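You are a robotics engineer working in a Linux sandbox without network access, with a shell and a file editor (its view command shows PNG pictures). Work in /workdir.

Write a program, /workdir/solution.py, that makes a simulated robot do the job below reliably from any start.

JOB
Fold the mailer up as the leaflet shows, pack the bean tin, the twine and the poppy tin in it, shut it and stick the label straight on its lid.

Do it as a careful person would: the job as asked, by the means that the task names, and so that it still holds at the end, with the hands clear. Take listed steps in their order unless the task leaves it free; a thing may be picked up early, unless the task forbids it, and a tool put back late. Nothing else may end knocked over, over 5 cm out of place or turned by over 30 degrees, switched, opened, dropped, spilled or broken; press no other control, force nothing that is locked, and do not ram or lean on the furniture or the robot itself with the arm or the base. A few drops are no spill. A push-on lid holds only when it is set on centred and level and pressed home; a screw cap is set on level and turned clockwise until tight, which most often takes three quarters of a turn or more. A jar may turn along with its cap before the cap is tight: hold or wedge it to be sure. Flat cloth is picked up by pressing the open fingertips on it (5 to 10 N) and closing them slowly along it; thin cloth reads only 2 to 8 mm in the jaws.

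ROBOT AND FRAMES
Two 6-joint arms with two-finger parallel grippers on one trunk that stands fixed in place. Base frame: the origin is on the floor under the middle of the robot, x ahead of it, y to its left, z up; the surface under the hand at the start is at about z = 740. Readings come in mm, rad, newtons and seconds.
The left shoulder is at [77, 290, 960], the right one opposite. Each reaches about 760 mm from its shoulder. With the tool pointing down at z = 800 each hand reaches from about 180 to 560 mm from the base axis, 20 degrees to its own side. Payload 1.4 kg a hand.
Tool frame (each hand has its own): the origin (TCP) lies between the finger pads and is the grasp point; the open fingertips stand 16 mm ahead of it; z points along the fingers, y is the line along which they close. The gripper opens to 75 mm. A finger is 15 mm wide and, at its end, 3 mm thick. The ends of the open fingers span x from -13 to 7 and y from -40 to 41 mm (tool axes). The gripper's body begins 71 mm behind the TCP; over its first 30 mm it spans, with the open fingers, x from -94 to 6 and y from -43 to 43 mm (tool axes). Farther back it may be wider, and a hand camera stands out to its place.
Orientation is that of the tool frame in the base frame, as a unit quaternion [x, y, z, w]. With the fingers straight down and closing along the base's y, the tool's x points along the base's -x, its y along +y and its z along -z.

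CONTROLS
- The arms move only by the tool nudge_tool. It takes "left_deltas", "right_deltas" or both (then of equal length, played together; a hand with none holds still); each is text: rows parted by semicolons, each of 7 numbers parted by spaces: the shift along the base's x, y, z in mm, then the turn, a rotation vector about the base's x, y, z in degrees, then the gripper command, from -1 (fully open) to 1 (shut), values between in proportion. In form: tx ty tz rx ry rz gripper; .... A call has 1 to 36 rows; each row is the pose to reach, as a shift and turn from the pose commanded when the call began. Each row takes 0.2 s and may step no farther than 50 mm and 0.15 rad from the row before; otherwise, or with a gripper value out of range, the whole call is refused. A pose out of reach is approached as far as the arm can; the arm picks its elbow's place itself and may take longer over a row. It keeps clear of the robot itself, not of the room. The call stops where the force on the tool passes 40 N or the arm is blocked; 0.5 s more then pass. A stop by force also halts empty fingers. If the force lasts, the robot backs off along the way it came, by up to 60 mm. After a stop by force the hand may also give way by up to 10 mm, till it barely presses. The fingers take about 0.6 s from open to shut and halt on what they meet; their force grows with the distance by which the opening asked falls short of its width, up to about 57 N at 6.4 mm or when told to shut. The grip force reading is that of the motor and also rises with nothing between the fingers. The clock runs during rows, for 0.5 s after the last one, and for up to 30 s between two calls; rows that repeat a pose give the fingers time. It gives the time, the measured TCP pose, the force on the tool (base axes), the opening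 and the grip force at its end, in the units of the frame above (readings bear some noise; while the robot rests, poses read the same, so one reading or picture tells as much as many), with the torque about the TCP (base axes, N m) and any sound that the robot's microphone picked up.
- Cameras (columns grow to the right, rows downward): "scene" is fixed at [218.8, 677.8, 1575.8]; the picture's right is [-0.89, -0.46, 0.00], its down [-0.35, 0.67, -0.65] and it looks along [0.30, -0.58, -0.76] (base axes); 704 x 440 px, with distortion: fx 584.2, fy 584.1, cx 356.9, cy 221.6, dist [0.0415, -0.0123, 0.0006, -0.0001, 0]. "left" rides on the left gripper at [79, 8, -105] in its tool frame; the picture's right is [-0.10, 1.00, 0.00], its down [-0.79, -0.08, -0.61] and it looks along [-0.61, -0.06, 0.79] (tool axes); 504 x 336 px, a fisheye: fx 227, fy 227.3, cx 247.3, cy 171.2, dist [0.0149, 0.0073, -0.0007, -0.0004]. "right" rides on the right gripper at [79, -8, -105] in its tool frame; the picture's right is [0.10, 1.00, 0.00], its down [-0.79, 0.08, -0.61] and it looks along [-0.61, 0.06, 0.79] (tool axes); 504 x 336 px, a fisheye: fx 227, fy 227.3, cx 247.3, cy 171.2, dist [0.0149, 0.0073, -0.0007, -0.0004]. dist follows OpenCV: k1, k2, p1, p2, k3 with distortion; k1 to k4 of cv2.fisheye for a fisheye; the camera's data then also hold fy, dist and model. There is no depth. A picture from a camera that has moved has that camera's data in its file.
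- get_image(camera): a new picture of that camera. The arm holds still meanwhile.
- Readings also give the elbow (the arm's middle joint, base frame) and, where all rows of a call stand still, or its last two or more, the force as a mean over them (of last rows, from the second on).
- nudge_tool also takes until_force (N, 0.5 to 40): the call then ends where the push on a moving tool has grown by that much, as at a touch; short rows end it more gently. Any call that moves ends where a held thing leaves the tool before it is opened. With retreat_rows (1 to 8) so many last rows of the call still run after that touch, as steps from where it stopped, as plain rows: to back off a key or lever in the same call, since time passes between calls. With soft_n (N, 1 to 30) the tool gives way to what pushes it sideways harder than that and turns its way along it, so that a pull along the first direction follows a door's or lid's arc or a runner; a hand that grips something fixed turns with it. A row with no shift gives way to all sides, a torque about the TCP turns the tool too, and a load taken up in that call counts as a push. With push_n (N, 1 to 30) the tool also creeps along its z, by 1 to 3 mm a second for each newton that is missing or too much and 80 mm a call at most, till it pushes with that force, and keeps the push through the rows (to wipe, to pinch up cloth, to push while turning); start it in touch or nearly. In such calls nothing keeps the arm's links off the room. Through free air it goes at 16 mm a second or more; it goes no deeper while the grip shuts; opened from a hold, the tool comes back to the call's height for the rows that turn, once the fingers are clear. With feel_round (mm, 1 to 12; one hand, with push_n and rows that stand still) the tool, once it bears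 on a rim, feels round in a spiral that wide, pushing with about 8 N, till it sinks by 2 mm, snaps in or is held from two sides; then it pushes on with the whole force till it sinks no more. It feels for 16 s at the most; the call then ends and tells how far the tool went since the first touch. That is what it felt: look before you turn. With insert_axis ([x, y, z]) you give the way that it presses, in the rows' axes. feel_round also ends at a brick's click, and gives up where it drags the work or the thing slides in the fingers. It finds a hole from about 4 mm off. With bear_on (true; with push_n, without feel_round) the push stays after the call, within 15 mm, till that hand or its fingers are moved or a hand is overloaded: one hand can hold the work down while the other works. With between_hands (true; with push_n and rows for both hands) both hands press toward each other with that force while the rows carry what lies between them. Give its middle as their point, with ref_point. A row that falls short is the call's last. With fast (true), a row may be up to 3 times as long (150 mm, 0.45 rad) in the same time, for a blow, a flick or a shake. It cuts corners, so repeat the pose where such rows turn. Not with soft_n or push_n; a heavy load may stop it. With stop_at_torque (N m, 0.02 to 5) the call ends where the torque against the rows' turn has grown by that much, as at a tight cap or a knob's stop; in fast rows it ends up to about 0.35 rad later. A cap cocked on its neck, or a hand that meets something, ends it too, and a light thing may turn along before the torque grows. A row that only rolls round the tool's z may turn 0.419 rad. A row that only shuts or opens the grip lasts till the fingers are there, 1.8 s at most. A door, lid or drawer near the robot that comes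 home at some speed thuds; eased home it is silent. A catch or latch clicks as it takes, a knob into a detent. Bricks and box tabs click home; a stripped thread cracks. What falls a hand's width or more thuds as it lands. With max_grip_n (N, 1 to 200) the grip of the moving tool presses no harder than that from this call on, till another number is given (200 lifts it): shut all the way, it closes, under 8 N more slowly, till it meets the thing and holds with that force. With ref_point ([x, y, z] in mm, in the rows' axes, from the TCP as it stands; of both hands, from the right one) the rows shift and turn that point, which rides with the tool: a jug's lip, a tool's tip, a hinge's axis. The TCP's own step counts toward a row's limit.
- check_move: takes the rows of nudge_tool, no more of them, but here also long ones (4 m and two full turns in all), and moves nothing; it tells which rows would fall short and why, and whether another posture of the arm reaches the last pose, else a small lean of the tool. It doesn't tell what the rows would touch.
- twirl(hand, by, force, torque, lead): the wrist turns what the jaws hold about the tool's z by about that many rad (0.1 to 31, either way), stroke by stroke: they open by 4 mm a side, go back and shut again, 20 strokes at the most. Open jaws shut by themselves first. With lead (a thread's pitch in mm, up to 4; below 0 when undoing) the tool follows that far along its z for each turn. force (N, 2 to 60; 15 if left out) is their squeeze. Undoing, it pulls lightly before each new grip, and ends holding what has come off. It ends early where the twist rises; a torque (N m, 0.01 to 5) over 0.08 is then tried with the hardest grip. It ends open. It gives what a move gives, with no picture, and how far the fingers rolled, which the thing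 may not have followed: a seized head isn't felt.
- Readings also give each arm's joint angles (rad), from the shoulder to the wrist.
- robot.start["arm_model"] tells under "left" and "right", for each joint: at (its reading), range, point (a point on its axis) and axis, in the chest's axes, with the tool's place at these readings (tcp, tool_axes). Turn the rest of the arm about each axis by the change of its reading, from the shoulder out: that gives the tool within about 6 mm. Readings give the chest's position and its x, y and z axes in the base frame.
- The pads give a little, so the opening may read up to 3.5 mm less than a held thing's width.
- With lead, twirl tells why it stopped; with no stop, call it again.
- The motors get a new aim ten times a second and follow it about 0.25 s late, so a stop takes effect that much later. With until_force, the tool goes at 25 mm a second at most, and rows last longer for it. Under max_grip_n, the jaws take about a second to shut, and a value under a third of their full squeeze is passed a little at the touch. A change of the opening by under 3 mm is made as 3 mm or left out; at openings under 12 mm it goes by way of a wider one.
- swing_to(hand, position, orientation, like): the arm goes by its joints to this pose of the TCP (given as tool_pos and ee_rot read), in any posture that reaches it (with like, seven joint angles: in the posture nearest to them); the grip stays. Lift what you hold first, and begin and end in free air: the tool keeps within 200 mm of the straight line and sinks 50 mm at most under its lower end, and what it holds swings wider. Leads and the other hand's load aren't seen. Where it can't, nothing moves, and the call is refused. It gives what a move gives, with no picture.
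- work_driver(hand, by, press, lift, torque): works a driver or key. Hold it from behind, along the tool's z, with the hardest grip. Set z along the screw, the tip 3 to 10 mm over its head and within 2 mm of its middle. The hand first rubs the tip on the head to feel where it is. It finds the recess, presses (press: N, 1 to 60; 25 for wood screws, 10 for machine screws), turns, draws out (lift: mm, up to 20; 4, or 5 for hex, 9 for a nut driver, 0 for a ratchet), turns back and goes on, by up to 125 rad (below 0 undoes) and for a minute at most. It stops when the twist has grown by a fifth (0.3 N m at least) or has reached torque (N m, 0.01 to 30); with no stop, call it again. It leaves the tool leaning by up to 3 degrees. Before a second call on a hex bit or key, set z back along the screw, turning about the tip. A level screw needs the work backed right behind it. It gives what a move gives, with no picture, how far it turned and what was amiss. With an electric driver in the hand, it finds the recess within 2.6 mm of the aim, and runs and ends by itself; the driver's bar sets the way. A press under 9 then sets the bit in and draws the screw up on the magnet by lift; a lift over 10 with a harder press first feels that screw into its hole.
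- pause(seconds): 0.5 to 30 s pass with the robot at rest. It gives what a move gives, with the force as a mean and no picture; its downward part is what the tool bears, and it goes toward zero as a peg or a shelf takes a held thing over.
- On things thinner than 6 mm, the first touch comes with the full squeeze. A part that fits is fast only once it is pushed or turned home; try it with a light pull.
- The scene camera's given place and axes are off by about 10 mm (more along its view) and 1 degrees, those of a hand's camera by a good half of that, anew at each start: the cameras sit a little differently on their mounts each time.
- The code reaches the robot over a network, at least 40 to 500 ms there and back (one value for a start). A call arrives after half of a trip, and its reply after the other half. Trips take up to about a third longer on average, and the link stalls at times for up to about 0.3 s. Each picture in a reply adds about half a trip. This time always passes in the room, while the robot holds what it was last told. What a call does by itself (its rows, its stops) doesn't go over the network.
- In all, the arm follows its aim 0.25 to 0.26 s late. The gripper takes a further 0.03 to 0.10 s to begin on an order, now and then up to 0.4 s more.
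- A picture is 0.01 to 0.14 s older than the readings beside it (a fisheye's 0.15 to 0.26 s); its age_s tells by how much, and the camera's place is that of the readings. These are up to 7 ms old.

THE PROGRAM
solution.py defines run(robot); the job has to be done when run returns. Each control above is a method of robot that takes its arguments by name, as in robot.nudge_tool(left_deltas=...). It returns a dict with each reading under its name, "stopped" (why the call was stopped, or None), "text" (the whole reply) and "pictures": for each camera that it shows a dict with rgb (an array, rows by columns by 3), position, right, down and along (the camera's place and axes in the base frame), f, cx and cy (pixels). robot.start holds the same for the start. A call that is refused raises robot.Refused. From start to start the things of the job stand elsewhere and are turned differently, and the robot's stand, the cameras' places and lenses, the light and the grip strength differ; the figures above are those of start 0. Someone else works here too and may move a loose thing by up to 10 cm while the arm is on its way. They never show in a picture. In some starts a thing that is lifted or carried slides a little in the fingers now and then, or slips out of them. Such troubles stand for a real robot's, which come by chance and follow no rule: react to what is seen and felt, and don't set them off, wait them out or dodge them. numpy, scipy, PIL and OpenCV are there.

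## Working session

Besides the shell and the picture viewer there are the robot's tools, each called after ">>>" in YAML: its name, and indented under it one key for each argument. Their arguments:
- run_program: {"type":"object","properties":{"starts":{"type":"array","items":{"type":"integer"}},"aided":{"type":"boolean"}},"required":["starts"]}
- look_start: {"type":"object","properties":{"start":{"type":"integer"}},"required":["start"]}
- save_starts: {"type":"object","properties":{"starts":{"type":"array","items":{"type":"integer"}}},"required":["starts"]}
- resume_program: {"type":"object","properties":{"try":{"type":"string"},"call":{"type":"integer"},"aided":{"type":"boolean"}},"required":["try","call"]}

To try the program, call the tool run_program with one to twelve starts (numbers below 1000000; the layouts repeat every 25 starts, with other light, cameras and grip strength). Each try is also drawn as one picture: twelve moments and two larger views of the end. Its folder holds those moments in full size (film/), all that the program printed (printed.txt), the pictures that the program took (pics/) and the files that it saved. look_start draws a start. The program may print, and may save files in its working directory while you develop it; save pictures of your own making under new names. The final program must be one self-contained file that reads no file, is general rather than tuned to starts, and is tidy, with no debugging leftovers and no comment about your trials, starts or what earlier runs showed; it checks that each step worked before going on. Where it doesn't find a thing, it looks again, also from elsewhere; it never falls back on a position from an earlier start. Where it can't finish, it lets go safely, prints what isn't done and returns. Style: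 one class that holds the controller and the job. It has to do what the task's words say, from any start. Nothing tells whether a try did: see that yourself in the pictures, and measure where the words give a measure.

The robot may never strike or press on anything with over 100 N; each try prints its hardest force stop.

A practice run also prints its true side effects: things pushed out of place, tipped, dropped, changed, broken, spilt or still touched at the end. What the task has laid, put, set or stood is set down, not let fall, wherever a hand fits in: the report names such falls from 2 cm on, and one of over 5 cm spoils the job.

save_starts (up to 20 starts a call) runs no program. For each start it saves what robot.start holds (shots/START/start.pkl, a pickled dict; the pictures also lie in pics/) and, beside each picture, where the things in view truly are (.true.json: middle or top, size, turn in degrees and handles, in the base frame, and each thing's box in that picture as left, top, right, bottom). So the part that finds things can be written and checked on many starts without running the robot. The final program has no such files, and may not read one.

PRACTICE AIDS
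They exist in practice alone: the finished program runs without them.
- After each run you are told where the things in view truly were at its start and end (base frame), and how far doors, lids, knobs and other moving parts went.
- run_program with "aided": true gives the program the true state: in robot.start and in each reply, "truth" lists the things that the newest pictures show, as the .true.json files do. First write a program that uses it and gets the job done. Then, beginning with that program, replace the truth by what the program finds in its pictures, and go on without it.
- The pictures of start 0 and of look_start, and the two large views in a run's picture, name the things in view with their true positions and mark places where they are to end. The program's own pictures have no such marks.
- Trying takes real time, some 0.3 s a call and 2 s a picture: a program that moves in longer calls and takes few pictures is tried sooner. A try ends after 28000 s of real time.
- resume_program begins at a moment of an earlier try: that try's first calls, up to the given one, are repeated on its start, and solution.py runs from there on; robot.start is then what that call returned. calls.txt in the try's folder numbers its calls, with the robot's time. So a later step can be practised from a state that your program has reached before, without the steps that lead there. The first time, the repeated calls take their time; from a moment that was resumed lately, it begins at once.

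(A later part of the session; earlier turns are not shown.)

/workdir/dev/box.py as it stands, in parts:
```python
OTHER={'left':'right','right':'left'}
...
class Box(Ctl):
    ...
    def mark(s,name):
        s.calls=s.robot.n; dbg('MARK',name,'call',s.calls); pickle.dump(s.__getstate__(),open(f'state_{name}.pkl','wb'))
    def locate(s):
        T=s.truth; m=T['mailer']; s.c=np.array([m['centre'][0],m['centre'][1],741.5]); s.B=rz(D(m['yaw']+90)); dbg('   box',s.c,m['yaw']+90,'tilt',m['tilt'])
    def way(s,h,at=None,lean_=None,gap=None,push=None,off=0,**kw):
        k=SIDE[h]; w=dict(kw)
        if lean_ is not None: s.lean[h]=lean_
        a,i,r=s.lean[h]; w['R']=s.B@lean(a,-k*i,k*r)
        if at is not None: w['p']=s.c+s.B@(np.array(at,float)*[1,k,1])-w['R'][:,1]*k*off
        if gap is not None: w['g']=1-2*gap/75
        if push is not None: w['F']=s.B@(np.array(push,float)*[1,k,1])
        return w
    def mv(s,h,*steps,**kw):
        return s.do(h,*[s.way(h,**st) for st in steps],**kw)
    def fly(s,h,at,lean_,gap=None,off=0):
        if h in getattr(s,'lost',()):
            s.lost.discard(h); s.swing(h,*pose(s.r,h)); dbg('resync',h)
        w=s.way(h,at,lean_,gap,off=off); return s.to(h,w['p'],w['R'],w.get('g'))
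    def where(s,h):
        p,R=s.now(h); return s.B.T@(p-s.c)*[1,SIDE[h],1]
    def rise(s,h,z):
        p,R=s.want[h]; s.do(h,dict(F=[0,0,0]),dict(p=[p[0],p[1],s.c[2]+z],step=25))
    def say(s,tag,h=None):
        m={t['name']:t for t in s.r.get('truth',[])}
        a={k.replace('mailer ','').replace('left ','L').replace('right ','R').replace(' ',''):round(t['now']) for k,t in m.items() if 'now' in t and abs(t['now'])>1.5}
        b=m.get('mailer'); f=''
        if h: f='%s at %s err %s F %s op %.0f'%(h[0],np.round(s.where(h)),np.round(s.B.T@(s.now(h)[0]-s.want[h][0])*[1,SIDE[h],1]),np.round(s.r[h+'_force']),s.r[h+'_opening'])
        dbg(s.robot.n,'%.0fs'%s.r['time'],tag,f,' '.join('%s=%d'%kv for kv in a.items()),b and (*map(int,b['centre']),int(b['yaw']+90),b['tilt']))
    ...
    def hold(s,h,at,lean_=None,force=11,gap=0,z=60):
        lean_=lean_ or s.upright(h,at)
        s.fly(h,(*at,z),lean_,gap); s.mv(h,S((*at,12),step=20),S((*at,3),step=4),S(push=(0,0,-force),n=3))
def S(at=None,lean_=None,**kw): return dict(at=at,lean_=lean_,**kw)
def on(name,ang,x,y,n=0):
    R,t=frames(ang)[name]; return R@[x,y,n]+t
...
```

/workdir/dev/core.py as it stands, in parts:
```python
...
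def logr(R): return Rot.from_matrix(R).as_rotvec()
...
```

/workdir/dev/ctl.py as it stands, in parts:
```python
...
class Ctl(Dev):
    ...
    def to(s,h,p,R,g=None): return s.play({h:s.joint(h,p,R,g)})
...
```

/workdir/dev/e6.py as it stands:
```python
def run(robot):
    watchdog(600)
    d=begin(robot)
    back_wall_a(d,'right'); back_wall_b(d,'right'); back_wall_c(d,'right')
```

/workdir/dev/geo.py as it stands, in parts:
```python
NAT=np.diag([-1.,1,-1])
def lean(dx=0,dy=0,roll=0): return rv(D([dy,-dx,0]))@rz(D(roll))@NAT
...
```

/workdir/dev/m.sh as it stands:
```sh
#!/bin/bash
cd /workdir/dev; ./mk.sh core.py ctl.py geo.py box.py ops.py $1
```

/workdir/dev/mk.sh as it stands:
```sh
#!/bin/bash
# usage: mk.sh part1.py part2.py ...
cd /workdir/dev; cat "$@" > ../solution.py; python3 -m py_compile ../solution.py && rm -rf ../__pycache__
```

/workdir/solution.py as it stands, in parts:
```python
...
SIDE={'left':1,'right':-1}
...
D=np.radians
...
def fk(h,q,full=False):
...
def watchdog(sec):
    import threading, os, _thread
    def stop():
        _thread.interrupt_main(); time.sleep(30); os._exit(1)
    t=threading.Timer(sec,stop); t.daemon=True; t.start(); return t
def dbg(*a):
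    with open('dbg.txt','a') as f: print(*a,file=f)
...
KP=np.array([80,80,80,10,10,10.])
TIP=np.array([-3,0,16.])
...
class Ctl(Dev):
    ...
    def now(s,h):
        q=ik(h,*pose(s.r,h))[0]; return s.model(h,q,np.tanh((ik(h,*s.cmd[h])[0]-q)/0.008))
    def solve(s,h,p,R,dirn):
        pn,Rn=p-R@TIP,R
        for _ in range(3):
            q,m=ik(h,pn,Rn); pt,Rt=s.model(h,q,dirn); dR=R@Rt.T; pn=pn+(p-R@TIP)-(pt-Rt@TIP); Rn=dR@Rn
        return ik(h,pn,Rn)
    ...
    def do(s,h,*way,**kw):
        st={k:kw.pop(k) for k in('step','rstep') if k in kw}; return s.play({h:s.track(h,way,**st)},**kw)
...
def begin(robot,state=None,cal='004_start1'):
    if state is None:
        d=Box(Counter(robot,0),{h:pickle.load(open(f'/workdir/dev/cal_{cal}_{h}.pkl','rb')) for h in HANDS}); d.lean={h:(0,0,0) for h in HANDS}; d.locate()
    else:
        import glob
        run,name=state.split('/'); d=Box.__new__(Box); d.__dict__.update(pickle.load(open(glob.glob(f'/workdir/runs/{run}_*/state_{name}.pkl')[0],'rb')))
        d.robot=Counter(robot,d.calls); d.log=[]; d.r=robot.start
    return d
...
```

```bash
cd /workdir/dev
python3 - <<'E'
s=open('box.py').read()
s=s.replace("    def where(s,h):\n","""    def firm(s,h,*steps,limit=5,gain=0.7,tag=None):
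        \"\"\"each step in a call of its own; the lag left over is turned into extra push for the next\"\"\"
        for st in steps:
            p,R,P,A=fk(h,s.q[h],True); J=np.cross(A,(p+R@TIP-P)/1000); C=J.T@(J/KP[:,None])
            e=s.want[h][0]-s.now(h)[0]; e*=max(0,1-2/(np.linalg.norm(e)+1e-9))
            F=s.F[h]+gain*np.linalg.solve(C+np.eye(3)*1e-3,e/1000); F*=min(1,limit/(np.linalg.norm(F)+1e-9))
            w=s.way(h,**st); w.setdefault('F',F); s.F[h]=w['F']; ok=s.do(h,w)
            if tag: s.say('%s ff%s'%(tag,np.round(s.B.T@w['F']*[1,SIDE[h],1],1)),h)
    def where(s,h):
""")
open('box.py','w').write(s)
E
cat > ops.py <<'E'
def hook(d,h,x,edge,length,ahead=0,top=30,force=6):
    d.fly(h,(x,edge+8,50),(ahead,8,0),75,off=37.5)
    d.mv(h,S((x,edge+8,10),off=37.5,step=15),S((x,edge+7,0),off=37.5,step=4),S(push=(0,0,-1),n=2)); d.say('landed',h)
    arc=lambda a:(x,edge+length*(np.cos(D(a))-1),length*np.sin(D(a)))
    d.mv(h,S(arc(0),off=37.5,push=(0,-force,-1),n=4),S(n=2),S(arc(top/2),off=37.5,push=(0,-force,1),step=50),S(arc(top),off=37.5,push=(0,-force,0),step=50)); d.say('hooked',h)
    p=np.array(arc(top)); d.mv(h,S(push=(0,0,0),n=2),S(p+[0,25,10],off=37.5)); d.say('off',h)
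def back_wall_a(d,h):
    o=OTHER[h]
    d.hold(o,(175,75),None,10); d.say('held',o)
    hook(d,h,198,150.6,63.4,ahead=20,top=36)
    d.mark('wing')
def lidpt(b,r=135,y=88): return on('back',dict(back=b),61.3+r,y,-8)
LID={20:(10,78,0),35:(10,78,0),50:(8,78,0),65:(5,78,0),80:(0,78,0),95:(0,78,0),110:(0,78,0),125:(0,76,0),140:(0,72,0),155:(0,65,0),165:(0,55,0),172:(0,45,0)}
def back_wall_b(d,h):
    o=OTHER[h]
    d.rise(o,50); d.hold(o,(0,25),(12,0,0),14,75); d.locate(); d.say('held',o)
    d.mv(h,S((193,180,45),(15,45,0),gap=0),S((193,168,4)),S((193,136,2),push=(0,-1,0))); d.say('under',h)
    d.firm(h,S((191,122,25),(15,62,0)),S((190,105,42),(12,75,0)),*[S(lidpt(b),LID[b]) for b in(20,35,50,65,80)],tag='up')
    d.mv(h,*[S(lidpt(b),LID[b],push=(0,0,0)) for b in(65,50,35,20)]); d.say('back',h)
    d.mark('half')
def back_wall_c(d,h):
    o=OTHER[h]
    d.rise(o,40); d.fly(o,(-40,212,70),(0,0,0),60); d.hold(o,(0,212),(8,0,0),20,60); d.locate(); d.say('held',o)
    d.firm(h,*[S(lidpt(b),LID[b]) for b in LID if b>20],tag='over')
    d.mv(h,S(push=(0,0,-3),n=3)); d.say('pressed',h)
    d.mv(h,*[S(lidpt(b),LID[b],push=(0,0,0),step=20) for b in(155,140,125,110,95,80,65)]); d.say('back',h)
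    d.mv(h,S(lidpt(65,y=190),step=20)); d.say('out',h)
    d.mark('back')
E
./m.sh e6.py; python3 -m py_compile ../solution.py
```

```text
(no output)
```

>>> run_program:
  starts: [1]
  aided: true

```text
start 1: the program ran to its end; ended at 80 s after 36 calls; force stops 0; side effects: seed box left inner is still touched; picture: runs/013_start1/film.png
truly, at the start (base frame, mm): mailer middle [372.0, -52.0, 741.0], turned -90.0 degrees; bean tin middle [578.0, -306.0, 748.0], turned -135.0 degrees; mailer inside top [376.0, -52.0, 743.0], turned -90.0 degrees; twine middle [727.0, -370.0, 749.0], turned 165.0 degrees; poppy tin middle [491.0, -406.0, 748.0], turned 135.0 degrees; label middle [456.0, 309.0, 815.0], turned -59.0 degrees; mailer left front ear middle [276.0, 71.0, 741.0], turned to -0.0 degrees (shut 90.0, open 0.0); mailer front wall middle [275.0, -52.0, 741.0], turned to 0.0 degrees (shut 90.0, open 0.0); mailer left outer wall middle [373.0, 83.0, 741.0], turned to 0.0 degrees (shut 90.0, open 0.0); mailer left wall top middle [373.0, 123.0, 741.0], turned to 0.0 degrees (shut 90.0, open 0.0); mailer left inner wall middle [373.0, 162.0, 741.0], turned to 0.0 degrees (shut 90.0, open 0.0); mailer left back ear middle [469.0, 70.0, 741.0], turned to 0.0 degrees (shut 90.0, open 0.0); mailer right front ear middle [275.0, -175.0, 741.0], turned to -0.0 degrees (shut 90.0, open 0.0); mailer back wall middle [470.0, -53.0, 741.0], turned to -0.0 degrees (shut 90.0, open 0.0); mailer right outer wall middle [372.0, -187.0, 741.0], turned to 0.0 degrees (shut 90.0, open 0.0); mailer right wall top middle [372.0, -227.0, 741.0], turned to 0.0 degrees (shut 90.0, open 0.0)
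truly, at the end (base frame, mm): mailer middle [374.0, -54.0, 742.0], turned -88.0 degrees; bean tin middle [578.0, -306.0, 748.0], turned -135.0 degrees; mailer inside top [378.0, -54.0, 743.0], turned -88.0 degrees; twine middle [727.0, -370.0, 749.0], turned 165.0 degrees; poppy tin middle [491.0, -406.0, 748.0], turned 135.0 degrees; label middle [456.0, 309.0, 815.0], turned -59.0 degrees; mailer left inner wall middle [366.0, 160.0, 741.0], turned to 0.3 degrees (shut 90.0, open 0.0); mailer left wall top middle [368.0, 121.0, 741.0], turned to -0.3 degrees (shut 90.0, open 0.0); mailer left outer wall middle [369.0, 81.0, 741.0], turned to -0.0 degrees (shut 90.0, open 0.0); mailer left front ear middle [273.0, 65.0, 742.0], turned to 0.0 degrees (shut 90.0, open 0.0); mailer right lid wing middle [572.0, -161.0, 743.0], turned to 3.9 degrees (shut 90.0, open 0.0); mailer left back ear middle [466.0, 72.0, 742.0], turned to 0.0 degrees (shut 90.0, open 0.0); mailer right back ear middle [475.0, -173.0, 742.0], turned to 0.0 degrees (shut 90.0, open 0.0); mailer right inner wall middle [381.0, -268.0, 742.0], turned to -0.0 degrees (shut 90.0, open 0.0); mailer right wall top middle [380.0, -229.0, 742.0], turned to -0.0 degrees (shut 90.0, open 0.0); mailer right outer wall middle [379.0, -189.0, 742.0], turned to 0.0 degrees (shut 90.0, open 0.0)
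truly, parts that move: mailer left front ear turns from 90 (shut) to 0 (open) degrees: -0 at the start, -0 to -0 on the way, 0 at the end; mailer front wall turns from 90 (shut) to 0 (open) degrees: 0 at the start, 0 to 0 on the way, 0 at the end; mailer left outer wall turns from 90 (shut) to 0 (open) degrees: 0 at the start, 0 to 0 on the way, -0 at the end; mailer left wall top turns from 90 (shut) to 0 (open) degrees: 0 at the start, -0.3 to 0 on the way, -0.3 at the end; mailer left inner wall turns from 90 (shut) to 0 (open) degrees: 0 at the start, 0 to 0.3 on the way, 0.3 at the end; mailer left back ear turns from 90 (shut) to 0 (open) degrees: 0 at the start, 0 to 0 on the way, 0 at the end; mailer right front ear turns from 90 (shut) to 0 (open) degrees: -0 at the start, -0 to -0 on the way, 0 at the end; mailer back wall turns from 90 (shut) to 0 (open) degrees: -0 at the start, -0 to -0 on the way, -0 at the end
```

```bash
cd /workdir; cat $(ls -d runs/* | tail -1)/dbg.txt | cut -c1-200
```

```text
   box [372.  -52.  741.5] 0.0 tilt 0
2 5s held l at [175.  79.   0.] err [-0.  4. -3.] F [-8.  7. 14.] op 0  (372, -52, 742, 0, 0)
4 12s landed r at [195. 115.   6.] err [-2. -6.  1.] F [4. 0. 6.] op 75  (372, -52, 742, 0, 0)
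5 15s hooked r at [200.  73.  49.] err [  2. -29.   7.] F [ 0.  0. -4.] op 75 Rlidwing=4 (374, -55, 742, 1, 0)
6 17s off r at [194. 126.  47.] err [-3. -1. -5.] F [11.  2. -2.] op 75 Rlidwing=4 (374, -55, 742, 1, 0)
MARK wing call 6
   box [374.  -55.  741.5] 1.0 tilt 0
9 24s held l at [-6. 29.  0.] err [-4.  1. -3.] F [-2.  1. 18.] op 75 Rlidwing=4 (374, -55, 741, 1, 0)
10 28s under r at [191. 147.   1.] err [-2. 11. -1.] F [12. -8. -2.] op 0 Rlidwing=4 (374, -55, 741, 1, 0)
11 30s up ff[ 0.5 -2.2 -0.4] r at [190. 118.  22.] err [-1. -4. -3.] F [-10.   2.   4.] op 0 Rlidwing=4 (374, -54, 741, 2, 0)
12 31s up ff[ 0.3 -1.7 -0.1] r at [191. 100.  39.] err [ 1. -5. -3.] F [-13.   2.   4.] op 0 Rlidwing=4 (374, -54, 741, 2, 0)
13 33s up ff[-0.  -1.1  0.2] r at [191.  78.  41.] err [ -0. -10.   2.] F [-6.  0.  4.] op 0 Rlidwing=4 (374, -54, 741, 2, 0)
14 34s up ff[-0.4  0.2  0.1] r at [181.  91.  69.] err [ 4.  3. -2.] F [11. -2. -5.] op 0 Rlidwing=4 (374, -54, 741, 2, 0)
15 36s up ff[-0.9  0.1  0.2] r at [154.  89.  96.] err [-1.  1. -2.] F [10. -2. -4.] op 0 Rlidwing=4 (374, -54, 741, 2, 0)
16 38s up ff[-0.8  0.1  0.3] r at [124.  89. 116.] err [-1.  1. -3.] F [10. -4. -5.] op 0 Rlidwing=4 (374, -54, 741, 2, 0)
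17 40s up ff[-0.7 -0.   0.4] r at [ 95.  85. 134.] err [ 2. -3.  3.] F [10. -3. -4.] op 0 Rlidwing=4 (374, -54, 741, 2, 0)
18 44s back r at [191.  88.  38.] err [-0. -0. -1.] F [-14.   3.   5.] op 0 Rlidwing=4 (374, -54, 741, 2, 0)
MARK half call 18
   box [374.  -54.  741.5] 2.0 tilt 0
22 52s held l at [ -1. 214.  -1.] err [-4.  3. -4.] F [-0.  0. 24.] op 60 Rlidwing=4 (374, -54, 742, 2, 0)
23 54s over ff[ 0. -0.  0.] r at [173.  86.  67.] err [-3. -2. -4.] F [ 9. -1. -4.] op 0 Rlidwing=4 (374, -54, 742, 2, 0)
24 56s over ff[0.3 0.1 0.2] r at [152.  90.  96.] err [-2.  2. -2.] F [ 6. -1. -4.] op 0 Rlidwing=4 (374, -54, 742, 2, 0)
25 58s over ff[ 0.6 -0.1  0.3] r at [125.  89. 117.] err [-1.  1. -2.] F [ 9. -2. -4.] op 0 Rlidwing=4 (374, -54, 742, 2, 0)
26 60s over ff[ 0.6 -0.1  0.4] r at [ 96.  88. 134.] err [3. 0. 3.] F [10. -4. -3.] op 0 Rlidwing=4 (374, -54, 742, 2, 0)
27 61s over ff[ 0.3 -0.1  0.3] r at [ 60.  89. 137.] err [2. 1. 2.] F [ 9. -4. -3.] op 0  (374, -54, 742, 2, 0)
28 63s over ff[ 0.2 -0.2  0.2] r at [ 22.  89. 131.] err [-1.  1.  2.] F [ 6. -4. -3.] op 0  (374, -54, 742, 2, 0)
29 65s over ff[ 0.2 -0.2  0.2] r at [-11.  90. 117.] err [-1.  2.  2.] F [ 5. -5. -3.] op 0  (374, -54, 742, 2, 0)
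30 67s over ff[ 0.3 -0.4  0.1] r at [-40.  87.  96.] err [-3. -1.  3.] F [ 5. -5. -4.] op 0  (374, -54, 742, 2, 0)
31 68s over ff[ 0.6 -0.4 -0.2] r at [-59.  86.  67.] err [-2. -2.  2.] F [ 5. -4. -5.] op 0  (374, -54, 742, 2, 0)
32 70s over ff[ 0.7 -0.3 -0.3] r at [-66.  86.  45.] err [ 1. -2.  2.] F [ 5. -3. -4.] op 0  (374, -54, 742, 2, 0)
33 72s over ff[ 0.6 -0.2 -0.4] r at [-69.  85.  31.] err [ 2. -3.  4.] F [ 6. -2. -4.] op 0  (374, -54, 742, 2, 0)
34 73s pressed r at [-71.  91.  23.] err [ 0.  3. -4.] F [ 4. -1. -3.] op 0  (374, -54, 742, 2, 0)
35 77s back r at [120.  87. 116.] err [-5. -1. -3.] F [ 0. -0.  2.] op 0 Rlidwing=4 (374, -54, 742, 2, 0)
unreachable right [ 506.2 -239.5  860.5] -0.012687202018308863
unreachable right [ 506.2 -239.5  860.5] -0.22335092012734847
unreachable right [ 506.2 -239.5  860.5] -0.4843184284144999
unreachable right [ 506.2 -239.5  860.5] -0.5617143679551031
36 80s out r at [183. 212.  68.] err [ 58.  22. -51.] F [-6.  2.  3.] op 0 Rlidwing=4 (374, -54, 742, 2, 0)
MARK back call 36
```

```bash
cd /workdir/dev; cat > e7.py <<'E'
def trial(d,h,x,edge,length,ahead,force,down,heights,tilt=7):
    dbg('--- trial',h,x,edge,ahead,force,down,tilt)
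    d.fly(h,(x,edge+8,50),(ahead,tilt,0),75,off=37.5)
    d.mv(h,S((x,edge+10,10),off=37.5,step=15),S((x,edge+9,0),off=37.5,step=4),S(push=(0,0,-down),n=2)); d.say('landed',h)
    arc=lambda z:(x,edge-length+np.sqrt(length**2-z*z),z)
    d.mv(h,S(arc(0),off=37.5,push=(0,-force,-down),n=4),S(n=2)); d.say('pushed',h)
    for z in heights:
        d.mv(h,S(arc(z),off=37.5,push=(0,-force,0),step=4)); d.say(z,h)
    p=np.array(arc(z)); d.mv(h,S(push=(0,0,0),n=2),S(p+[0,35,10],off=37.5)); d.say('off',h); d.rise(h,70)
def run(robot):
    watchdog(600)
    d=begin(robot)
    d.hold('left',(175,75),None,10)
    trial(d,'right',198,150.6,63.4,20,8,3,(0,3,6,10,15,22,30))
    d.rise('left',50); d.hold('left',(10,-10),(12,0,0),12,75); d.locate()
    trial(d,'right',0,249,150,0,6,3,(0,4,8,15,25,40,60))
    trial(d,'right',85,153.3,58,0,6,3,(0,3,6,10,15,22,30))
    d.rise('left',80); d.fly('left',(0,200,100),(0,0,0)); d.hold('right',(10,-10),(12,0,0),12,75); d.locate()
    trial(d,'left',0,249,150,12,4,2,(0,4,8,15,25,40,60))
    trial(d,'left',85,153.3,58,15,6,3,(0,3,6,10,15,22,30),tilt=15)
E
./m.sh e7.py; python3 -m py_compile ../solution.py
```

```text
(no output)
```

>>> run_program:
  starts: [1]
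  aided: true

```text
start 1: the program ran to its end; ended at 122 s after 69 calls; force stops 0; side effects: seed box is still touched; picture: runs/014_start1/film.png
truly, at the start (base frame, mm): mailer middle [372.0, -52.0, 741.0], turned -90.0 degrees; bean tin middle [578.0, -306.0, 748.0], turned -135.0 degrees; mailer inside top [376.0, -52.0, 743.0], turned -90.0 degrees; twine middle [727.0, -370.0, 749.0], turned 165.0 degrees; poppy tin middle [491.0, -406.0, 748.0], turned 135.0 degrees; label middle [456.0, 309.0, 815.0], turned -59.0 degrees; mailer left front ear middle [276.0, 71.0, 741.0], turned to -0.0 degrees (shut 90.0, open 0.0); mailer front wall middle [275.0, -52.0, 741.0], turned to 0.0 degrees (shut 90.0, open 0.0); mailer left outer wall middle [373.0, 83.0, 741.0], turned to 0.0 degrees (shut 90.0, open 0.0); mailer left wall top middle [373.0, 123.0, 741.0], turned to 0.0 degrees (shut 90.0, open 0.0); mailer left inner wall middle [373.0, 162.0, 741.0], turned to 0.0 degrees (shut 90.0, open 0.0); mailer left back ear middle [469.0, 70.0, 741.0], turned to 0.0 degrees (shut 90.0, open 0.0); mailer right front ear middle [275.0, -175.0, 741.0], turned to -0.0 degrees (shut 90.0, open 0.0); mailer back wall middle [470.0, -53.0, 741.0], turned to -0.0 degrees (shut 90.0, open 0.0); mailer right outer wall middle [372.0, -187.0, 741.0], turned to 0.0 degrees (shut 90.0, open 0.0); mailer right wall top middle [372.0, -227.0, 741.0], turned to 0.0 degrees (shut 90.0, open 0.0)
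truly, at the end (base frame, mm): mailer middle [375.0, -54.0, 741.0], turned -89.0 degrees; bean tin middle [578.0, -306.0, 748.0], turned -135.0 degrees; mailer inside top [379.0, -54.0, 743.0], turned -89.0 degrees; twine middle [727.0, -370.0, 749.0], turned 165.0 degrees; poppy tin middle [491.0, -406.0, 748.0], turned 135.0 degrees; label middle [456.0, 309.0, 815.0], turned -59.0 degrees; mailer left back ear middle [469.0, 70.0, 742.0], turned to 0.0 degrees (shut 90.0, open 0.0); mailer front wall middle [277.0, -56.0, 742.0], turned to 0.0 degrees (shut 90.0, open 0.0); mailer back wall middle [473.0, -52.0, 741.0], turned to -0.0 degrees (shut 90.0, open 0.0); mailer left outer wall middle [372.0, 81.0, 742.0], turned to 0.8 degrees (shut 90.0, open 0.0); mailer left wall top middle [372.0, 121.0, 742.0], turned to -0.7 degrees (shut 90.0, open 0.0); mailer left inner wall middle [371.0, 160.0, 742.0], turned to -0.8 degrees (shut 90.0, open 0.0); mailer left front ear middle [276.0, 67.0, 742.0], turned to 0.0 degrees (shut 90.0, open 0.0); mailer left lid wing middle [567.0, 64.0, 742.0], turned to 0.1 degrees (shut 90.0, open 0.0); mailer right outer wall middle [377.0, -189.0, 742.0], turned to 0.3 degrees (shut 90.0, open 0.0); mailer right front ear middle [280.0, -178.0, 742.0], turned to 0.0 degrees (shut 90.0, open 0.0)
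truly, parts that move: mailer left front ear turns from 90 (shut) to 0 (open) degrees: -0 at the start, -0 to -0 on the way, 0 at the end; mailer front wall turns from 90 (shut) to 0 (open) degrees: 0 at the start, 0 to 0 on the way, 0 at the end; mailer left outer wall turns from 90 (shut) to 0 (open) degrees: 0 at the start, 0 to 8.5 on the way, 0.8 at the end; mailer left wall top turns from 90 (shut) to 0 (open) degrees: 0 at the start, -0.7 to 7.7 on the way, -0.7 at the end; mailer left inner wall turns from 90 (shut) to 0 (open) degrees: 0 at the start, -0.8 to 7.2 on the way, -0.8 at the end; mailer left back ear turns from 90 (shut) to 0 (open) degrees: 0 at the start, 0 to 0 on the way, 0 at the end; mailer right front ear turns from 90 (shut) to 0 (open) degrees: -0 at the start, -0 to -0 on the way, 0 at the end; mailer back wall turns from 90 (shut) to 0 (open) degrees: -0 at the start, -0 to -0 on the way, -0 at the end
```

```bash
cd /workdir; cat $(ls -d runs/* | tail -1)/dbg.txt | cut -c1-170 | sed 's/  */ /g; s/\.\([] ]\)/\1/g; s/op 75//'
```

```text
 box [372 -52 741.5] 0.0 tilt 0
--- trial right 198 150.6 20 8 3 7
4 12s landed r at [197 124 5] err [0 2 0] F [4 0 9]  (372, -52, 742, 0, 0)
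5 14s pushed r at [196 109 4] err [-2 -4 -0] F [ -8 -11 4]  (372, -52, 742, 0, 0)
6 16s 0 r at [196 109 5] err [-1 -4 0] F [-10 -10 3]  (372, -52, 742, 0, 0)
7 17s 3 r at [199 108 8] err [ 2 -5 1] F [-4 -8 -4]  Rlidwing=3 (374, -54, 742, 1, 0)
8 18s 6 r at [200 108 10] err [ 3 -5 -1] F [-1 -7 -5]  Rlidwing=4 (374, -54, 742, 1, 0)
9 19s 10 r at [200 107 12] err [ 3 -5 -2] F [ 1 -8 -4]  Rlidwing=6 (374, -54, 742, 1, 0)
10 21s 15 r at [200 107 18] err [ 3 -5 -1] F [ 2 -7 -4]  Rlidwing=12 (374, -54, 742, 1, 0)
11 22s 22 r at [200 104 28] err [ 3 -6 2] F [-1 -8 -4]  Rlidwing=21 (374, -54, 742, 1, 0)
12 24s 30 r at [200 97 41] err [ 3 -9 7] F [-1 -7 -2]  Rlidwing=34 (374, -54, 742, 1, 0)
13 26s off r at [194 143 40] err [-3 2 -5] F [13 2 -3]  Rlidwing=13 (374, -54, 742, 1, 0)
 box [374 -54 741.5] 1.0 tilt 0
--- trial right 0 249 0 6 3 7
19 39s landed r at [ -2 221 2] err [-2 0 -2] F [-0 -2 7]  (374, -54, 741, 1, 0)
20 41s pushed r at [ -2 215 2] err [-2 3 -3] F [ 1 -8 7]  (374, -54, 741, 1, 0)
21 43s 0 r at [ -2 212 2] err [-2 -0 -2] F [ 5 -7 4]  (374, -54, 741, 1, 0)
22 44s 4 r at [ -4 209 9] err [-4 -3 0] F [-0 -7 -5]  Routerwall=2 (374, -54, 741, 1, 0)
23 46s 8 r at [ -3 209 17] err [-3 -3 4] F [ 2 -6 -4]  Rinnerwall=4 Rwalltop=4 Routerwall=2 (374, -54, 741, 1, 0)
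24 47s 15 r at [ -3 208 22] err [-3 -3 2] F [ 2 -6 -4]  Rinnerwall=5 Rwalltop=5 Routerwall=3 (374, -54, 741, 1, 0)
25 48s 25 r at [ -3 205 33] err [-3 -5 3] F [-1 -6 -4]  Rinnerwall=8 Rwalltop=8 Routerwall=4 (374, -54, 741, 1, 0)
26 50s 40 r at [ -4 200 48] err [-4 -7 4] F [-0 -5 -3]  Rinnerwall=11 Rwalltop=12 Routerwall=7 (374, -54, 741, 1, 0)
27 52s 60 r at [ 1 169 71] err [ 1 -30 7] F [-0 -1 -4]  (374, -54, 741, 1, 0)
28 55s off r at [ 1 233 77] err [ 1 -1 2] F [-0 1 -4]  (374, -54, 741, 1, 0)
--- trial right 85 153.3 0 6 3 7
31 60s landed r at [ 83 124 2] err [-2 -1 -2] F [2 0 5]  Rlidwing=13 (374, -54, 741, 1, 0)
32 63s pushed r at [ 83 120 2] err [-2 4 -3] F [-12 -12 4]  Rlidwing=13 (374, -54, 741, 1, 0)
33 64s 0 r at [ 83 120 2] err [-2 4 -2] F [-12 -11 0]  Rlidwing=13 (374, -54, 741, 1, 0)
34 65s 3 r at [ 84 120 2] err [-1 4 -5] F [-1 -9 -9] op 74 Rlidwing=13 (374, -54, 741, 1, 0)
35 66s 6 r at [ 84 119 3] err [-1 3 -8] F [ -2 -9 -10] op 74 Rlidwing=13 (374, -54, 741, 1, 0)
36 68s 10 r at [ 84 119 3] err [ -1 4 -12] F [ -1 -10 -10] op 74 Rlidwing=13 (374, -54, 741, 1, 0)
37 69s 15 r at [ 84 119 3] err [ -1 5 -16] F [ -3 -10 -11] op 74 Rlidwing=13 (374, -54, 741, 1, 0)
38 70s 22 r at [ 84 120 4] err [ -1 8 -22] F [ -2 -10 -13] op 74 Rlidwing=13 (374, -54, 741, 1, 0)
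39 72s 30 r at [91 65 49] err [ 6 -42 15] F [ 2 1 -3]  Rlidwing=13 (375, -54, 741, 1, 0)
40 74s off r at [ 80 140 46] err [-5 -2 1] F [10 3 -2]  Rlidwing=13 (375, -54, 741, 1, 0)
 box [375 -54 741.5] 1.0 tilt 0
--- trial left 0 249 12 4 2 7
47 89s landed l at [ -5 222 3] err [-4 1 -1] F [ 3 0 10]  (375, -54, 741, 1, 0)
48 91s pushed l at [ -5 215 3] err [-4 3 -2] F [-6 7 6]  (375, -54, 741, 1, 0)
49 92s 0 l at [ -4 214 3] err [-4 3 -1] F [-5 7 4]  (375, -54, 741, 1, 0)
50 94s 4 l at [ -2 209 12] err [-2 -2 4] F [ 3 2 -5]  Louterwall=2 (375, -54, 741, 1, 0)
51 95s 8 l at [ -2 209 15] err [-2 -2 2] F [ 2 3 -5]  Louterwall=2 (375, -54, 741, 1, 0)
52 96s 15 l at [ -2 209 20] err [-2 -2 1] F [-1 5 -6]  Linnerwall=2 Lwalltop=2 Louterwall=4 (375, -54, 741, 1, 0)
53 98s 25 l at [ -2 207 30] err [-2 -3 0] F [-1 5 -5]  Linnerwall=4 Lwalltop=4 Louterwall=5 (375, -54, 741, 1, 0)
54 100s 40 l at [ -2 203 46] err [-2 -4 2] F [-1 5 -5]  Linnerwall=7 Lwalltop=8 Louterwall=8 (375, -54, 741, 1, 0)
55 102s 60 l at [ 5 183 73] err [ 6 -16 8] F [ 0 2 -4]  (375, -54, 741, 1, 0)
56 104s off l at [ -2 234 77] err [-2 -1 3] F [ 6 -4 -2]  (375, -54, 741, 1, 0)
--- trial left 85 153.3 15 6 3 15
 >> 58 ['left hand out of reach, approached as far as the arm can: row 5 (row 5: the arm would meet the other arm; short by 29.0 mm and 0.035 rad)']
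 >> 59 ['left hand out of reach, approached as far as the arm can: row 1 (row 1: the arm would meet the other arm; short by 21.0 mm and 0.035 rad)']
59 109s landed l at [ 72 147 66] err [0 0 0] F [-8 4 1]  (375, -54, 741, 1, 0)
 >> 60 ['left hand out of reach, approached as far as the arm can: row 1 (row 1: the arm would meet the other arm; short by 22.0 mm and 0.035 rad)']
60 110s pushed l at [ 72 146 66] err [0 0 0] F [-7 4 1]  (375, -54, 741, 1, 0)
 >> 61 ['left hand out of reach, approached as far as the arm can: row 1 (row 1: the arm would meet the other arm; short by 13.0 mm and 0.017 rad)']
61 111s 0 l at [ 72 146 66] err [0 0 0] F [-6 4 1]  (375, -54, 741, 1, 0)
 >> 62 ['left hand out of reach, approached as far as the arm can: row 1 (row 1: the arm would meet the other arm; short by 15.0 mm and 0.017 rad)']
62 112s 3 l at [ 72 146 66] err [0 0 0] F [-7 4 2]  (375, -54, 741, 1, 0)
 >> 63 ['left hand out of reach, approached as far as the arm can: row 1 (row 1: the arm would meet the other arm; short by 14.0 mm and 0.017 rad)']
63 114s 6 l at [ 72 146 65] err [0 0 0] F [-7 4 2]  (375, -54, 741, 1, 0)
 >> 64 ['left hand out of reach, approached as far as the arm can: row 1 (row 1: the arm would meet the other arm; short by 14.0 mm and 0.017 rad)']
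64 115s 10 l at [ 72 146 65] err [0 0 0] F [-7 4 1]  (375, -54, 741, 1, 0)
 >> 65 ['left hand out of reach, approached as far as the arm can: row 1 (row 1: the arm would meet the other arm; short by 14.0 mm and 0.017 rad)']
65 116s 15 l at [ 72 146 65] err [0 0 0] F [-7 4 1]  (375, -54, 741, 1, 0)
 >> 66 ['left hand out of reach, approached as far as the arm can: row 1 (row 1: the arm would meet the other arm; short by 14.0 mm and 0.017 rad)']
66 117s 22 l at [ 73 146 65] err [0 0 0] F [-6 3 0]  (375, -54, 741, 1, 0)
 >> 67 ['left hand out of reach, approached as far as the arm can: row 1 (row 1: the arm would meet the other arm; short by 16.0 mm and 0.017 rad)']
67 118s 30 l at [ 73 145 66] err [0 0 0] F [-7 4 1]  (375, -54, 741, 1, 0)
68 120s off l at [ 81 138 43] err [-3 -6 -7] F [-8 2 1]  (375, -54, 741, 1, 0)
```

```bash
cd /workdir/dev
cat > e8.py <<'E'
def run(robot):
    watchdog(300)
    d=begin(robot); h='right'
    d.to('left',[350,400,1000],NAT)
    for y in(-100,0,100):
      for v in((0,0,0),(20,0,0),(40,0,0),(25,20,90),(7,0,90)):
        R=lean(*v); d.to(h,[330,y,830],R); p0,R0=d.cmd[h]
        rows=';'.join(' '.join('%.2f'%v for v in [*(np.array([x,y,760])-R@TIP-p0),*np.degrees(logr(R@R0.T)),1]) for x in range(300,60,-10))
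        t=robot.check_move(right_deltas=rows)['text']; dbg(y,v,t[:230].replace('\n',' '))
E
./m.sh e8.py
```

```text
(no output)
```

>>> run_program:
  starts: [1]

```text
start 1: the program crashed; ended at 0 s after 0 calls; force stops 0; side effects: none; picture: runs/015_start1/film.png
truly, at the start (base frame, mm): mailer middle [372.0, -52.0, 741.0], turned -90.0 degrees; bean tin middle [578.0, -306.0, 748.0], turned -135.0 degrees; mailer inside top [376.0, -52.0, 743.0], turned -90.0 degrees; twine middle [727.0, -370.0, 749.0], turned 165.0 degrees; poppy tin middle [491.0, -406.0, 748.0], turned 135.0 degrees; label middle [456.0, 309.0, 815.0], turned -59.0 degrees; mailer left front ear middle [276.0, 71.0, 741.0], turned to -0.0 degrees (shut 90.0, open 0.0); mailer front wall middle [275.0, -52.0, 741.0], turned to 0.0 degrees (shut 90.0, open 0.0); mailer left outer wall middle [373.0, 83.0, 741.0], turned to 0.0 degrees (shut 90.0, open 0.0); mailer left wall top middle [373.0, 123.0, 741.0], turned to 0.0 degrees (shut 90.0, open 0.0); mailer left inner wall middle [373.0, 162.0, 741.0], turned to 0.0 degrees (shut 90.0, open 0.0); mailer left back ear middle [469.0, 70.0, 741.0], turned to 0.0 degrees (shut 90.0, open 0.0); mailer right front ear middle [275.0, -175.0, 741.0], turned to -0.0 degrees (shut 90.0, open 0.0); mailer back wall middle [470.0, -53.0, 741.0], turned to -0.0 degrees (shut 90.0, open 0.0); mailer right outer wall middle [372.0, -187.0, 741.0], turned to 0.0 degrees (shut 90.0, open 0.0); mailer right wall top middle [372.0, -227.0, 741.0], turned to 0.0 degrees (shut 90.0, open 0.0)
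truly, at the end (base frame, mm): mailer middle [372.0, -52.0, 741.0], turned -90.0 degrees; bean tin middle [578.0, -306.0, 748.0], turned -135.0 degrees; mailer inside top [376.0, -52.0, 743.0], turned -90.0 degrees; twine middle [727.0, -370.0, 749.0], turned 165.0 degrees; poppy tin middle [491.0, -406.0, 748.0], turned 135.0 degrees; label middle [456.0, 309.0, 815.0], turned -59.0 degrees; mailer left front ear middle [276.0, 71.0, 741.0], turned to -0.0 degrees (shut 90.0, open 0.0); mailer front wall middle [275.0, -52.0, 741.0], turned to 0.0 degrees (shut 90.0, open 0.0); mailer left outer wall middle [373.0, 83.0, 741.0], turned to 0.0 degrees (shut 90.0, open 0.0); mailer left wall top middle [373.0, 123.0, 741.0], turned to 0.0 degrees (shut 90.0, open 0.0); mailer left inner wall middle [373.0, 162.0, 741.0], turned to 0.0 degrees (shut 90.0, open 0.0); mailer left back ear middle [469.0, 70.0, 741.0], turned to 0.0 degrees (shut 90.0, open 0.0); mailer right front ear middle [275.0, -175.0, 741.0], turned to -0.0 degrees (shut 90.0, open 0.0); mailer back wall middle [470.0, -53.0, 741.0], turned to -0.0 degrees (shut 90.0, open 0.0); mailer right outer wall middle [372.0, -187.0, 741.0], turned to 0.0 degrees (shut 90.0, open 0.0); mailer right wall top middle [372.0, -227.0, 741.0], turned to 0.0 degrees (shut 90.0, open 0.0)
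truly, parts that move: mailer left front ear turns from 90 (shut) to 0 (open) degrees: -0 at the start, -0 to -0 on the way, -0 at the end; mailer front wall turns from 90 (shut) to 0 (open) degrees: 0 at the start, 0 to 0 on the way, 0 at the end; mailer left outer wall turns from 90 (shut) to 0 (open) degrees: 0 at the start, 0 to 0 on the way, 0 at the end; mailer left wall top turns from 90 (shut) to 0 (open) degrees: 0 at the start, 0 to 0 on the way, 0 at the end; mailer left inner wall turns from 90 (shut) to 0 (open) degrees: 0 at the start, 0 to 0 on the way, 0 at the end; mailer left back ear turns from 90 (shut) to 0 (open) degrees: 0 at the start, 0 to 0 on the way, 0 at the end; mailer right front ear turns from 90 (shut) to 0 (open) degrees: -0 at the start, -0 to -0 on the way, -0 at the end; mailer back wall turns from 90 (shut) to 0 (open) degrees: -0 at the start, -0 to -0 on the way, -0 at the end
Traceback (most recent call last):
  File "solution.py", line 357, in run
    d=begin(robot); h='right'
  File "solution.py", line 321, in begin
    d=Box(Counter(robot,0),{h:pickle.load(open(f'/workdir/dev/cal_{cal}_{h}.pkl','rb')) for h in HANDS}); d.lean={h:(0,0,0) for h in HANDS}; d.locate()
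                                                                                                                                             ~~~~~~~~^^
  File "solution.py", line 274, in locate
    T=s.truth; m=T['mailer']; s.c=np.array([m['centre'][0],m['centre'][1],741.5]); s.B=rz(D(m['yaw']+90)); dbg('   box',s.c,m['yaw']+90,'tilt',m['tilt'])
                 ~^^^^^^^^^^
KeyError: 'mailer'
```

```bash
cd /workdir; cat $(ls -d runs/* | tail -1)/dbg.txt | cut -c1-250
```

```text
cat: runs/015_start1/dbg.txt: No such file or directory
```

>>> run_program:
  starts: [1]
  aided: true

```text
start 1: the program ran to its end; ended at 48 s after 31 calls; force stops 0; side effects: none; picture: runs/016_start1/film.png
truly, at the start (base frame, mm): mailer middle [372.0, -52.0, 741.0], turned -90.0 degrees; bean tin middle [578.0, -306.0, 748.0], turned -135.0 degrees; mailer inside top [376.0, -52.0, 743.0], turned -90.0 degrees; twine middle [727.0, -370.0, 749.0], turned 165.0 degrees; poppy tin middle [491.0, -406.0, 748.0], turned 135.0 degrees; label middle [456.0, 309.0, 815.0], turned -59.0 degrees; mailer left front ear middle [276.0, 71.0, 741.0], turned to -0.0 degrees (shut 90.0, open 0.0); mailer front wall middle [275.0, -52.0, 741.0], turned to 0.0 degrees (shut 90.0, open 0.0); mailer left outer wall middle [373.0, 83.0, 741.0], turned to 0.0 degrees (shut 90.0, open 0.0); mailer left wall top middle [373.0, 123.0, 741.0], turned to 0.0 degrees (shut 90.0, open 0.0); mailer left inner wall middle [373.0, 162.0, 741.0], turned to 0.0 degrees (shut 90.0, open 0.0); mailer left back ear middle [469.0, 70.0, 741.0], turned to 0.0 degrees (shut 90.0, open 0.0); mailer right front ear middle [275.0, -175.0, 741.0], turned to -0.0 degrees (shut 90.0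, open 0.0); mailer back wall middle [470.0, -53.0, 741.0], turned to -0.0 degrees (shut 90.0, open 0.0); mailer right outer wall middle [372.0, -187.0, 741.0], turned to 0.0 degrees (shut 90.0, open 0.0); mailer right wall top middle [372.0, -227.0, 741.0], turned to 0.0 degrees (shut 90.0, open 0.0)
truly, at the end (base frame, mm): mailer middle [372.0, -52.0, 741.0], turned -90.0 degrees; bean tin middle [578.0, -306.0, 748.0], turned -135.0 degrees; mailer inside top [376.0, -52.0, 743.0], turned -90.0 degrees; twine middle [727.0, -370.0, 749.0], turned 165.0 degrees; poppy tin middle [491.0, -406.0, 748.0], turned 135.0 degrees; label middle [456.0, 309.0, 815.0], turned -59.0 degrees; mailer left outer wall middle [373.0, 83.0, 741.0], turned to 0.0 degrees (shut 90.0, open 0.0); mailer left wall top middle [373.0, 123.0, 741.0], turned to 0.0 degrees (shut 90.0, open 0.0); mailer left front ear middle [276.0, 71.0, 741.0], turned to -0.0 degrees (shut 90.0, open 0.0); mailer left inner wall middle [373.0, 162.0, 741.0], turned to 0.0 degrees (shut 90.0, open 0.0); mailer left back ear middle [469.0, 70.0, 741.0], turned to 0.0 degrees (shut 90.0, open 0.0); mailer front wall middle [275.0, -52.0, 741.0], turned to 0.0 degrees (shut 90.0, open 0.0); mailer back wall middle [470.0, -53.0, 741.0], turned to -0.0 degrees (shut 90.0, open 0.0); mailer left lid wing middle [567.0, 61.0, 741.0], turned to 0.0 degrees (shut 90.0, open 0.0); label feeder middle [488.0, 328.0, 777.0], turned -59.0 degrees; mailer right front ear middle [275.0, -175.0, 741.0], turned to -0.0 degrees (shut 90.0, open 0.0)
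truly, parts that move: mailer left front ear turns from 90 (shut) to 0 (open) degrees: -0 at the start, -0 to -0 on the way, -0 at the end; mailer front wall turns from 90 (shut) to 0 (open) degrees: 0 at the start, 0 to 0 on the way, 0 at the end; mailer left outer wall turns from 90 (shut) to 0 (open) degrees: 0 at the start, 0 to 0 on the way, 0 at the end; mailer left wall top turns from 90 (shut) to 0 (open) degrees: 0 at the start, 0 to 0 on the way, 0 at the end; mailer left inner wall turns from 90 (shut) to 0 (open) degrees: 0 at the start, 0 to 0 on the way, 0 at the end; mailer left back ear turns from 90 (shut) to 0 (open) degrees: 0 at the start, 0 to 0 on the way, 0 at the end; mailer right front ear turns from 90 (shut) to 0 (open) degrees: -0 at the start, -0 to -0 on the way, -0 at the end; mailer back wall turns from 90 (shut) to 0 (open) degrees: -0 at the start, -0 to -0 on the way, -0 at the end
```

```bash
cd /workdir; cat $(ls -d runs/* | tail -1)/dbg.txt | cut -c1-230
```

```text
   box [372.  -52.  741.5] 0.0 tilt 0
-100 (0, 0, 0) right hand would fall short: row 14, 15, 16, 17, 18, 19, 20, 21, 22, 23, 24 (row 14: the arm would meet the robot's body; short by 4.0 mm and 0.0 rad; no clear posture reaches the last pose from here)
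-100 (20, 0, 0) right hand would fall short: row 1, 2, 3, 4, 5, 6, 7, 8, 9, 10, 11, 12, 13, 14, 15, 16, 17, 18, 19, 20, 21, 22, 23, 24 (row 1: the arm would meet the robot's body; short by 9.0 mm and 0.0 rad; no clear posture reac
-100 (40, 0, 0) right hand would fall short: row 1, 2, 3, 4, 5, 6, 7, 8, 9, 10, 11, 12, 13, 14, 15, 16, 17, 18, 19, 20, 21, 22, 23, 24 (row 1: the arm would meet the robot's body; short by 70.0 mm and 0.035 rad; no clear posture r
-100 (25, 20, 90) right hand would fall short: row 5, 6, 7, 8, 9, 10, 11, 12, 13, 14, 15, 16, 17, 18, 19, 20, 21, 22, 23, 24 (row 5: the arm would meet the robot's body; short by 5.0 mm and 0.0 rad; no clear posture reaches the la
-100 (7, 0, 90) right hand would fall short: row 8, 9, 10, 11, 12, 13, 14, 15, 16, 17, 18, 19, 20, 21, 22, 23, 24 (row 8: the arm would meet the robot's body; short by 7.0 mm and 0.0 rad; no clear posture reaches the last pose fro
0 (0, 0, 0) right hand would fall short: row 14, 15, 16, 17, 18, 19, 20, 21, 22, 23, 24 (row 14: the arm would meet the robot's body; short by 4.0 mm and 0.0 rad; no clear posture reaches the last pose from here)
0 (20, 0, 0) right hand would fall short: row 1, 2, 3, 4, 5, 6, 7, 8, 9, 10, 11, 12, 13, 14, 15, 16, 17, 18, 19, 20, 21, 22, 23, 24 (row 1: the arm would meet the robot's body; short by 10.0 mm and 0.0 rad; no clear posture reache
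0 (40, 0, 0) right hand would fall short: row 1, 2, 3, 4, 5, 6, 7, 8, 9, 10, 11, 12, 13, 14, 15, 16, 17, 18, 19, 20, 21, 22, 23, 24 (row 1: the arm would meet the robot's body; short by 69.0 mm and 0.035 rad; no clear posture reac
0 (25, 20, 90) right hand would fall short: row 5, 6, 7, 8, 9, 10, 11, 12, 13, 14, 15, 16, 17, 18, 19, 20, 21, 22, 23, 24 (row 5: the arm would meet the robot's body; short by 5.0 mm and 0.0 rad; no clear posture reaches the last 
0 (7, 0, 90) right hand would fall short: row 8, 9, 10, 11, 12, 13, 14, 15, 16, 17, 18, 19, 20, 21, 22, 23, 24 (row 8: the arm would meet the robot's body; short by 7.0 mm and 0.0 rad; no clear posture reaches the last pose from h
100 (0, 0, 0) right hand would fall short: row 14, 15, 16, 17, 18, 19, 20, 21, 22, 23, 24 (row 14: the arm would meet the robot's body; short by 4.0 mm and 0.0 rad; no clear posture reaches the last pose from here)
100 (20, 0, 0) right hand would fall short: row 1, 2, 3, 4, 5, 6, 7, 8, 9, 10, 11, 12, 13, 14, 15, 16, 17, 18, 19, 20, 21, 22, 23, 24 (row 1: the arm would meet the robot's body; short by 9.0 mm and 0.0 rad; no clear posture reach
100 (40, 0, 0) right hand would fall short: row 1, 2, 3, 4, 5, 6, 7, 8, 9, 10, 11, 12, 13, 14, 15, 16, 17, 18, 19, 20, 21, 22, 23, 24 (row 1: the arm would meet the robot's body; short by 69.0 mm and 0.035 rad; no clear posture re
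100 (25, 20, 90) right hand would fall short: row 5, 6, 7, 8, 9, 10, 11, 12, 13, 14, 15, 16, 17, 18, 19, 20, 21, 22, 23, 24 (row 5: the arm would meet the robot's body; short by 5.0 mm and 0.0 rad; no clear posture reaches the las
100 (7, 0, 90) right hand would fall short: row 8, 9, 10, 11, 12, 13, 14, 15, 16, 17, 18, 19, 20, 21, 22, 23, 24 (row 8: the arm would meet the robot's body; short by 7.0 mm and 0.0 rad; no clear posture reaches the last pose from
```

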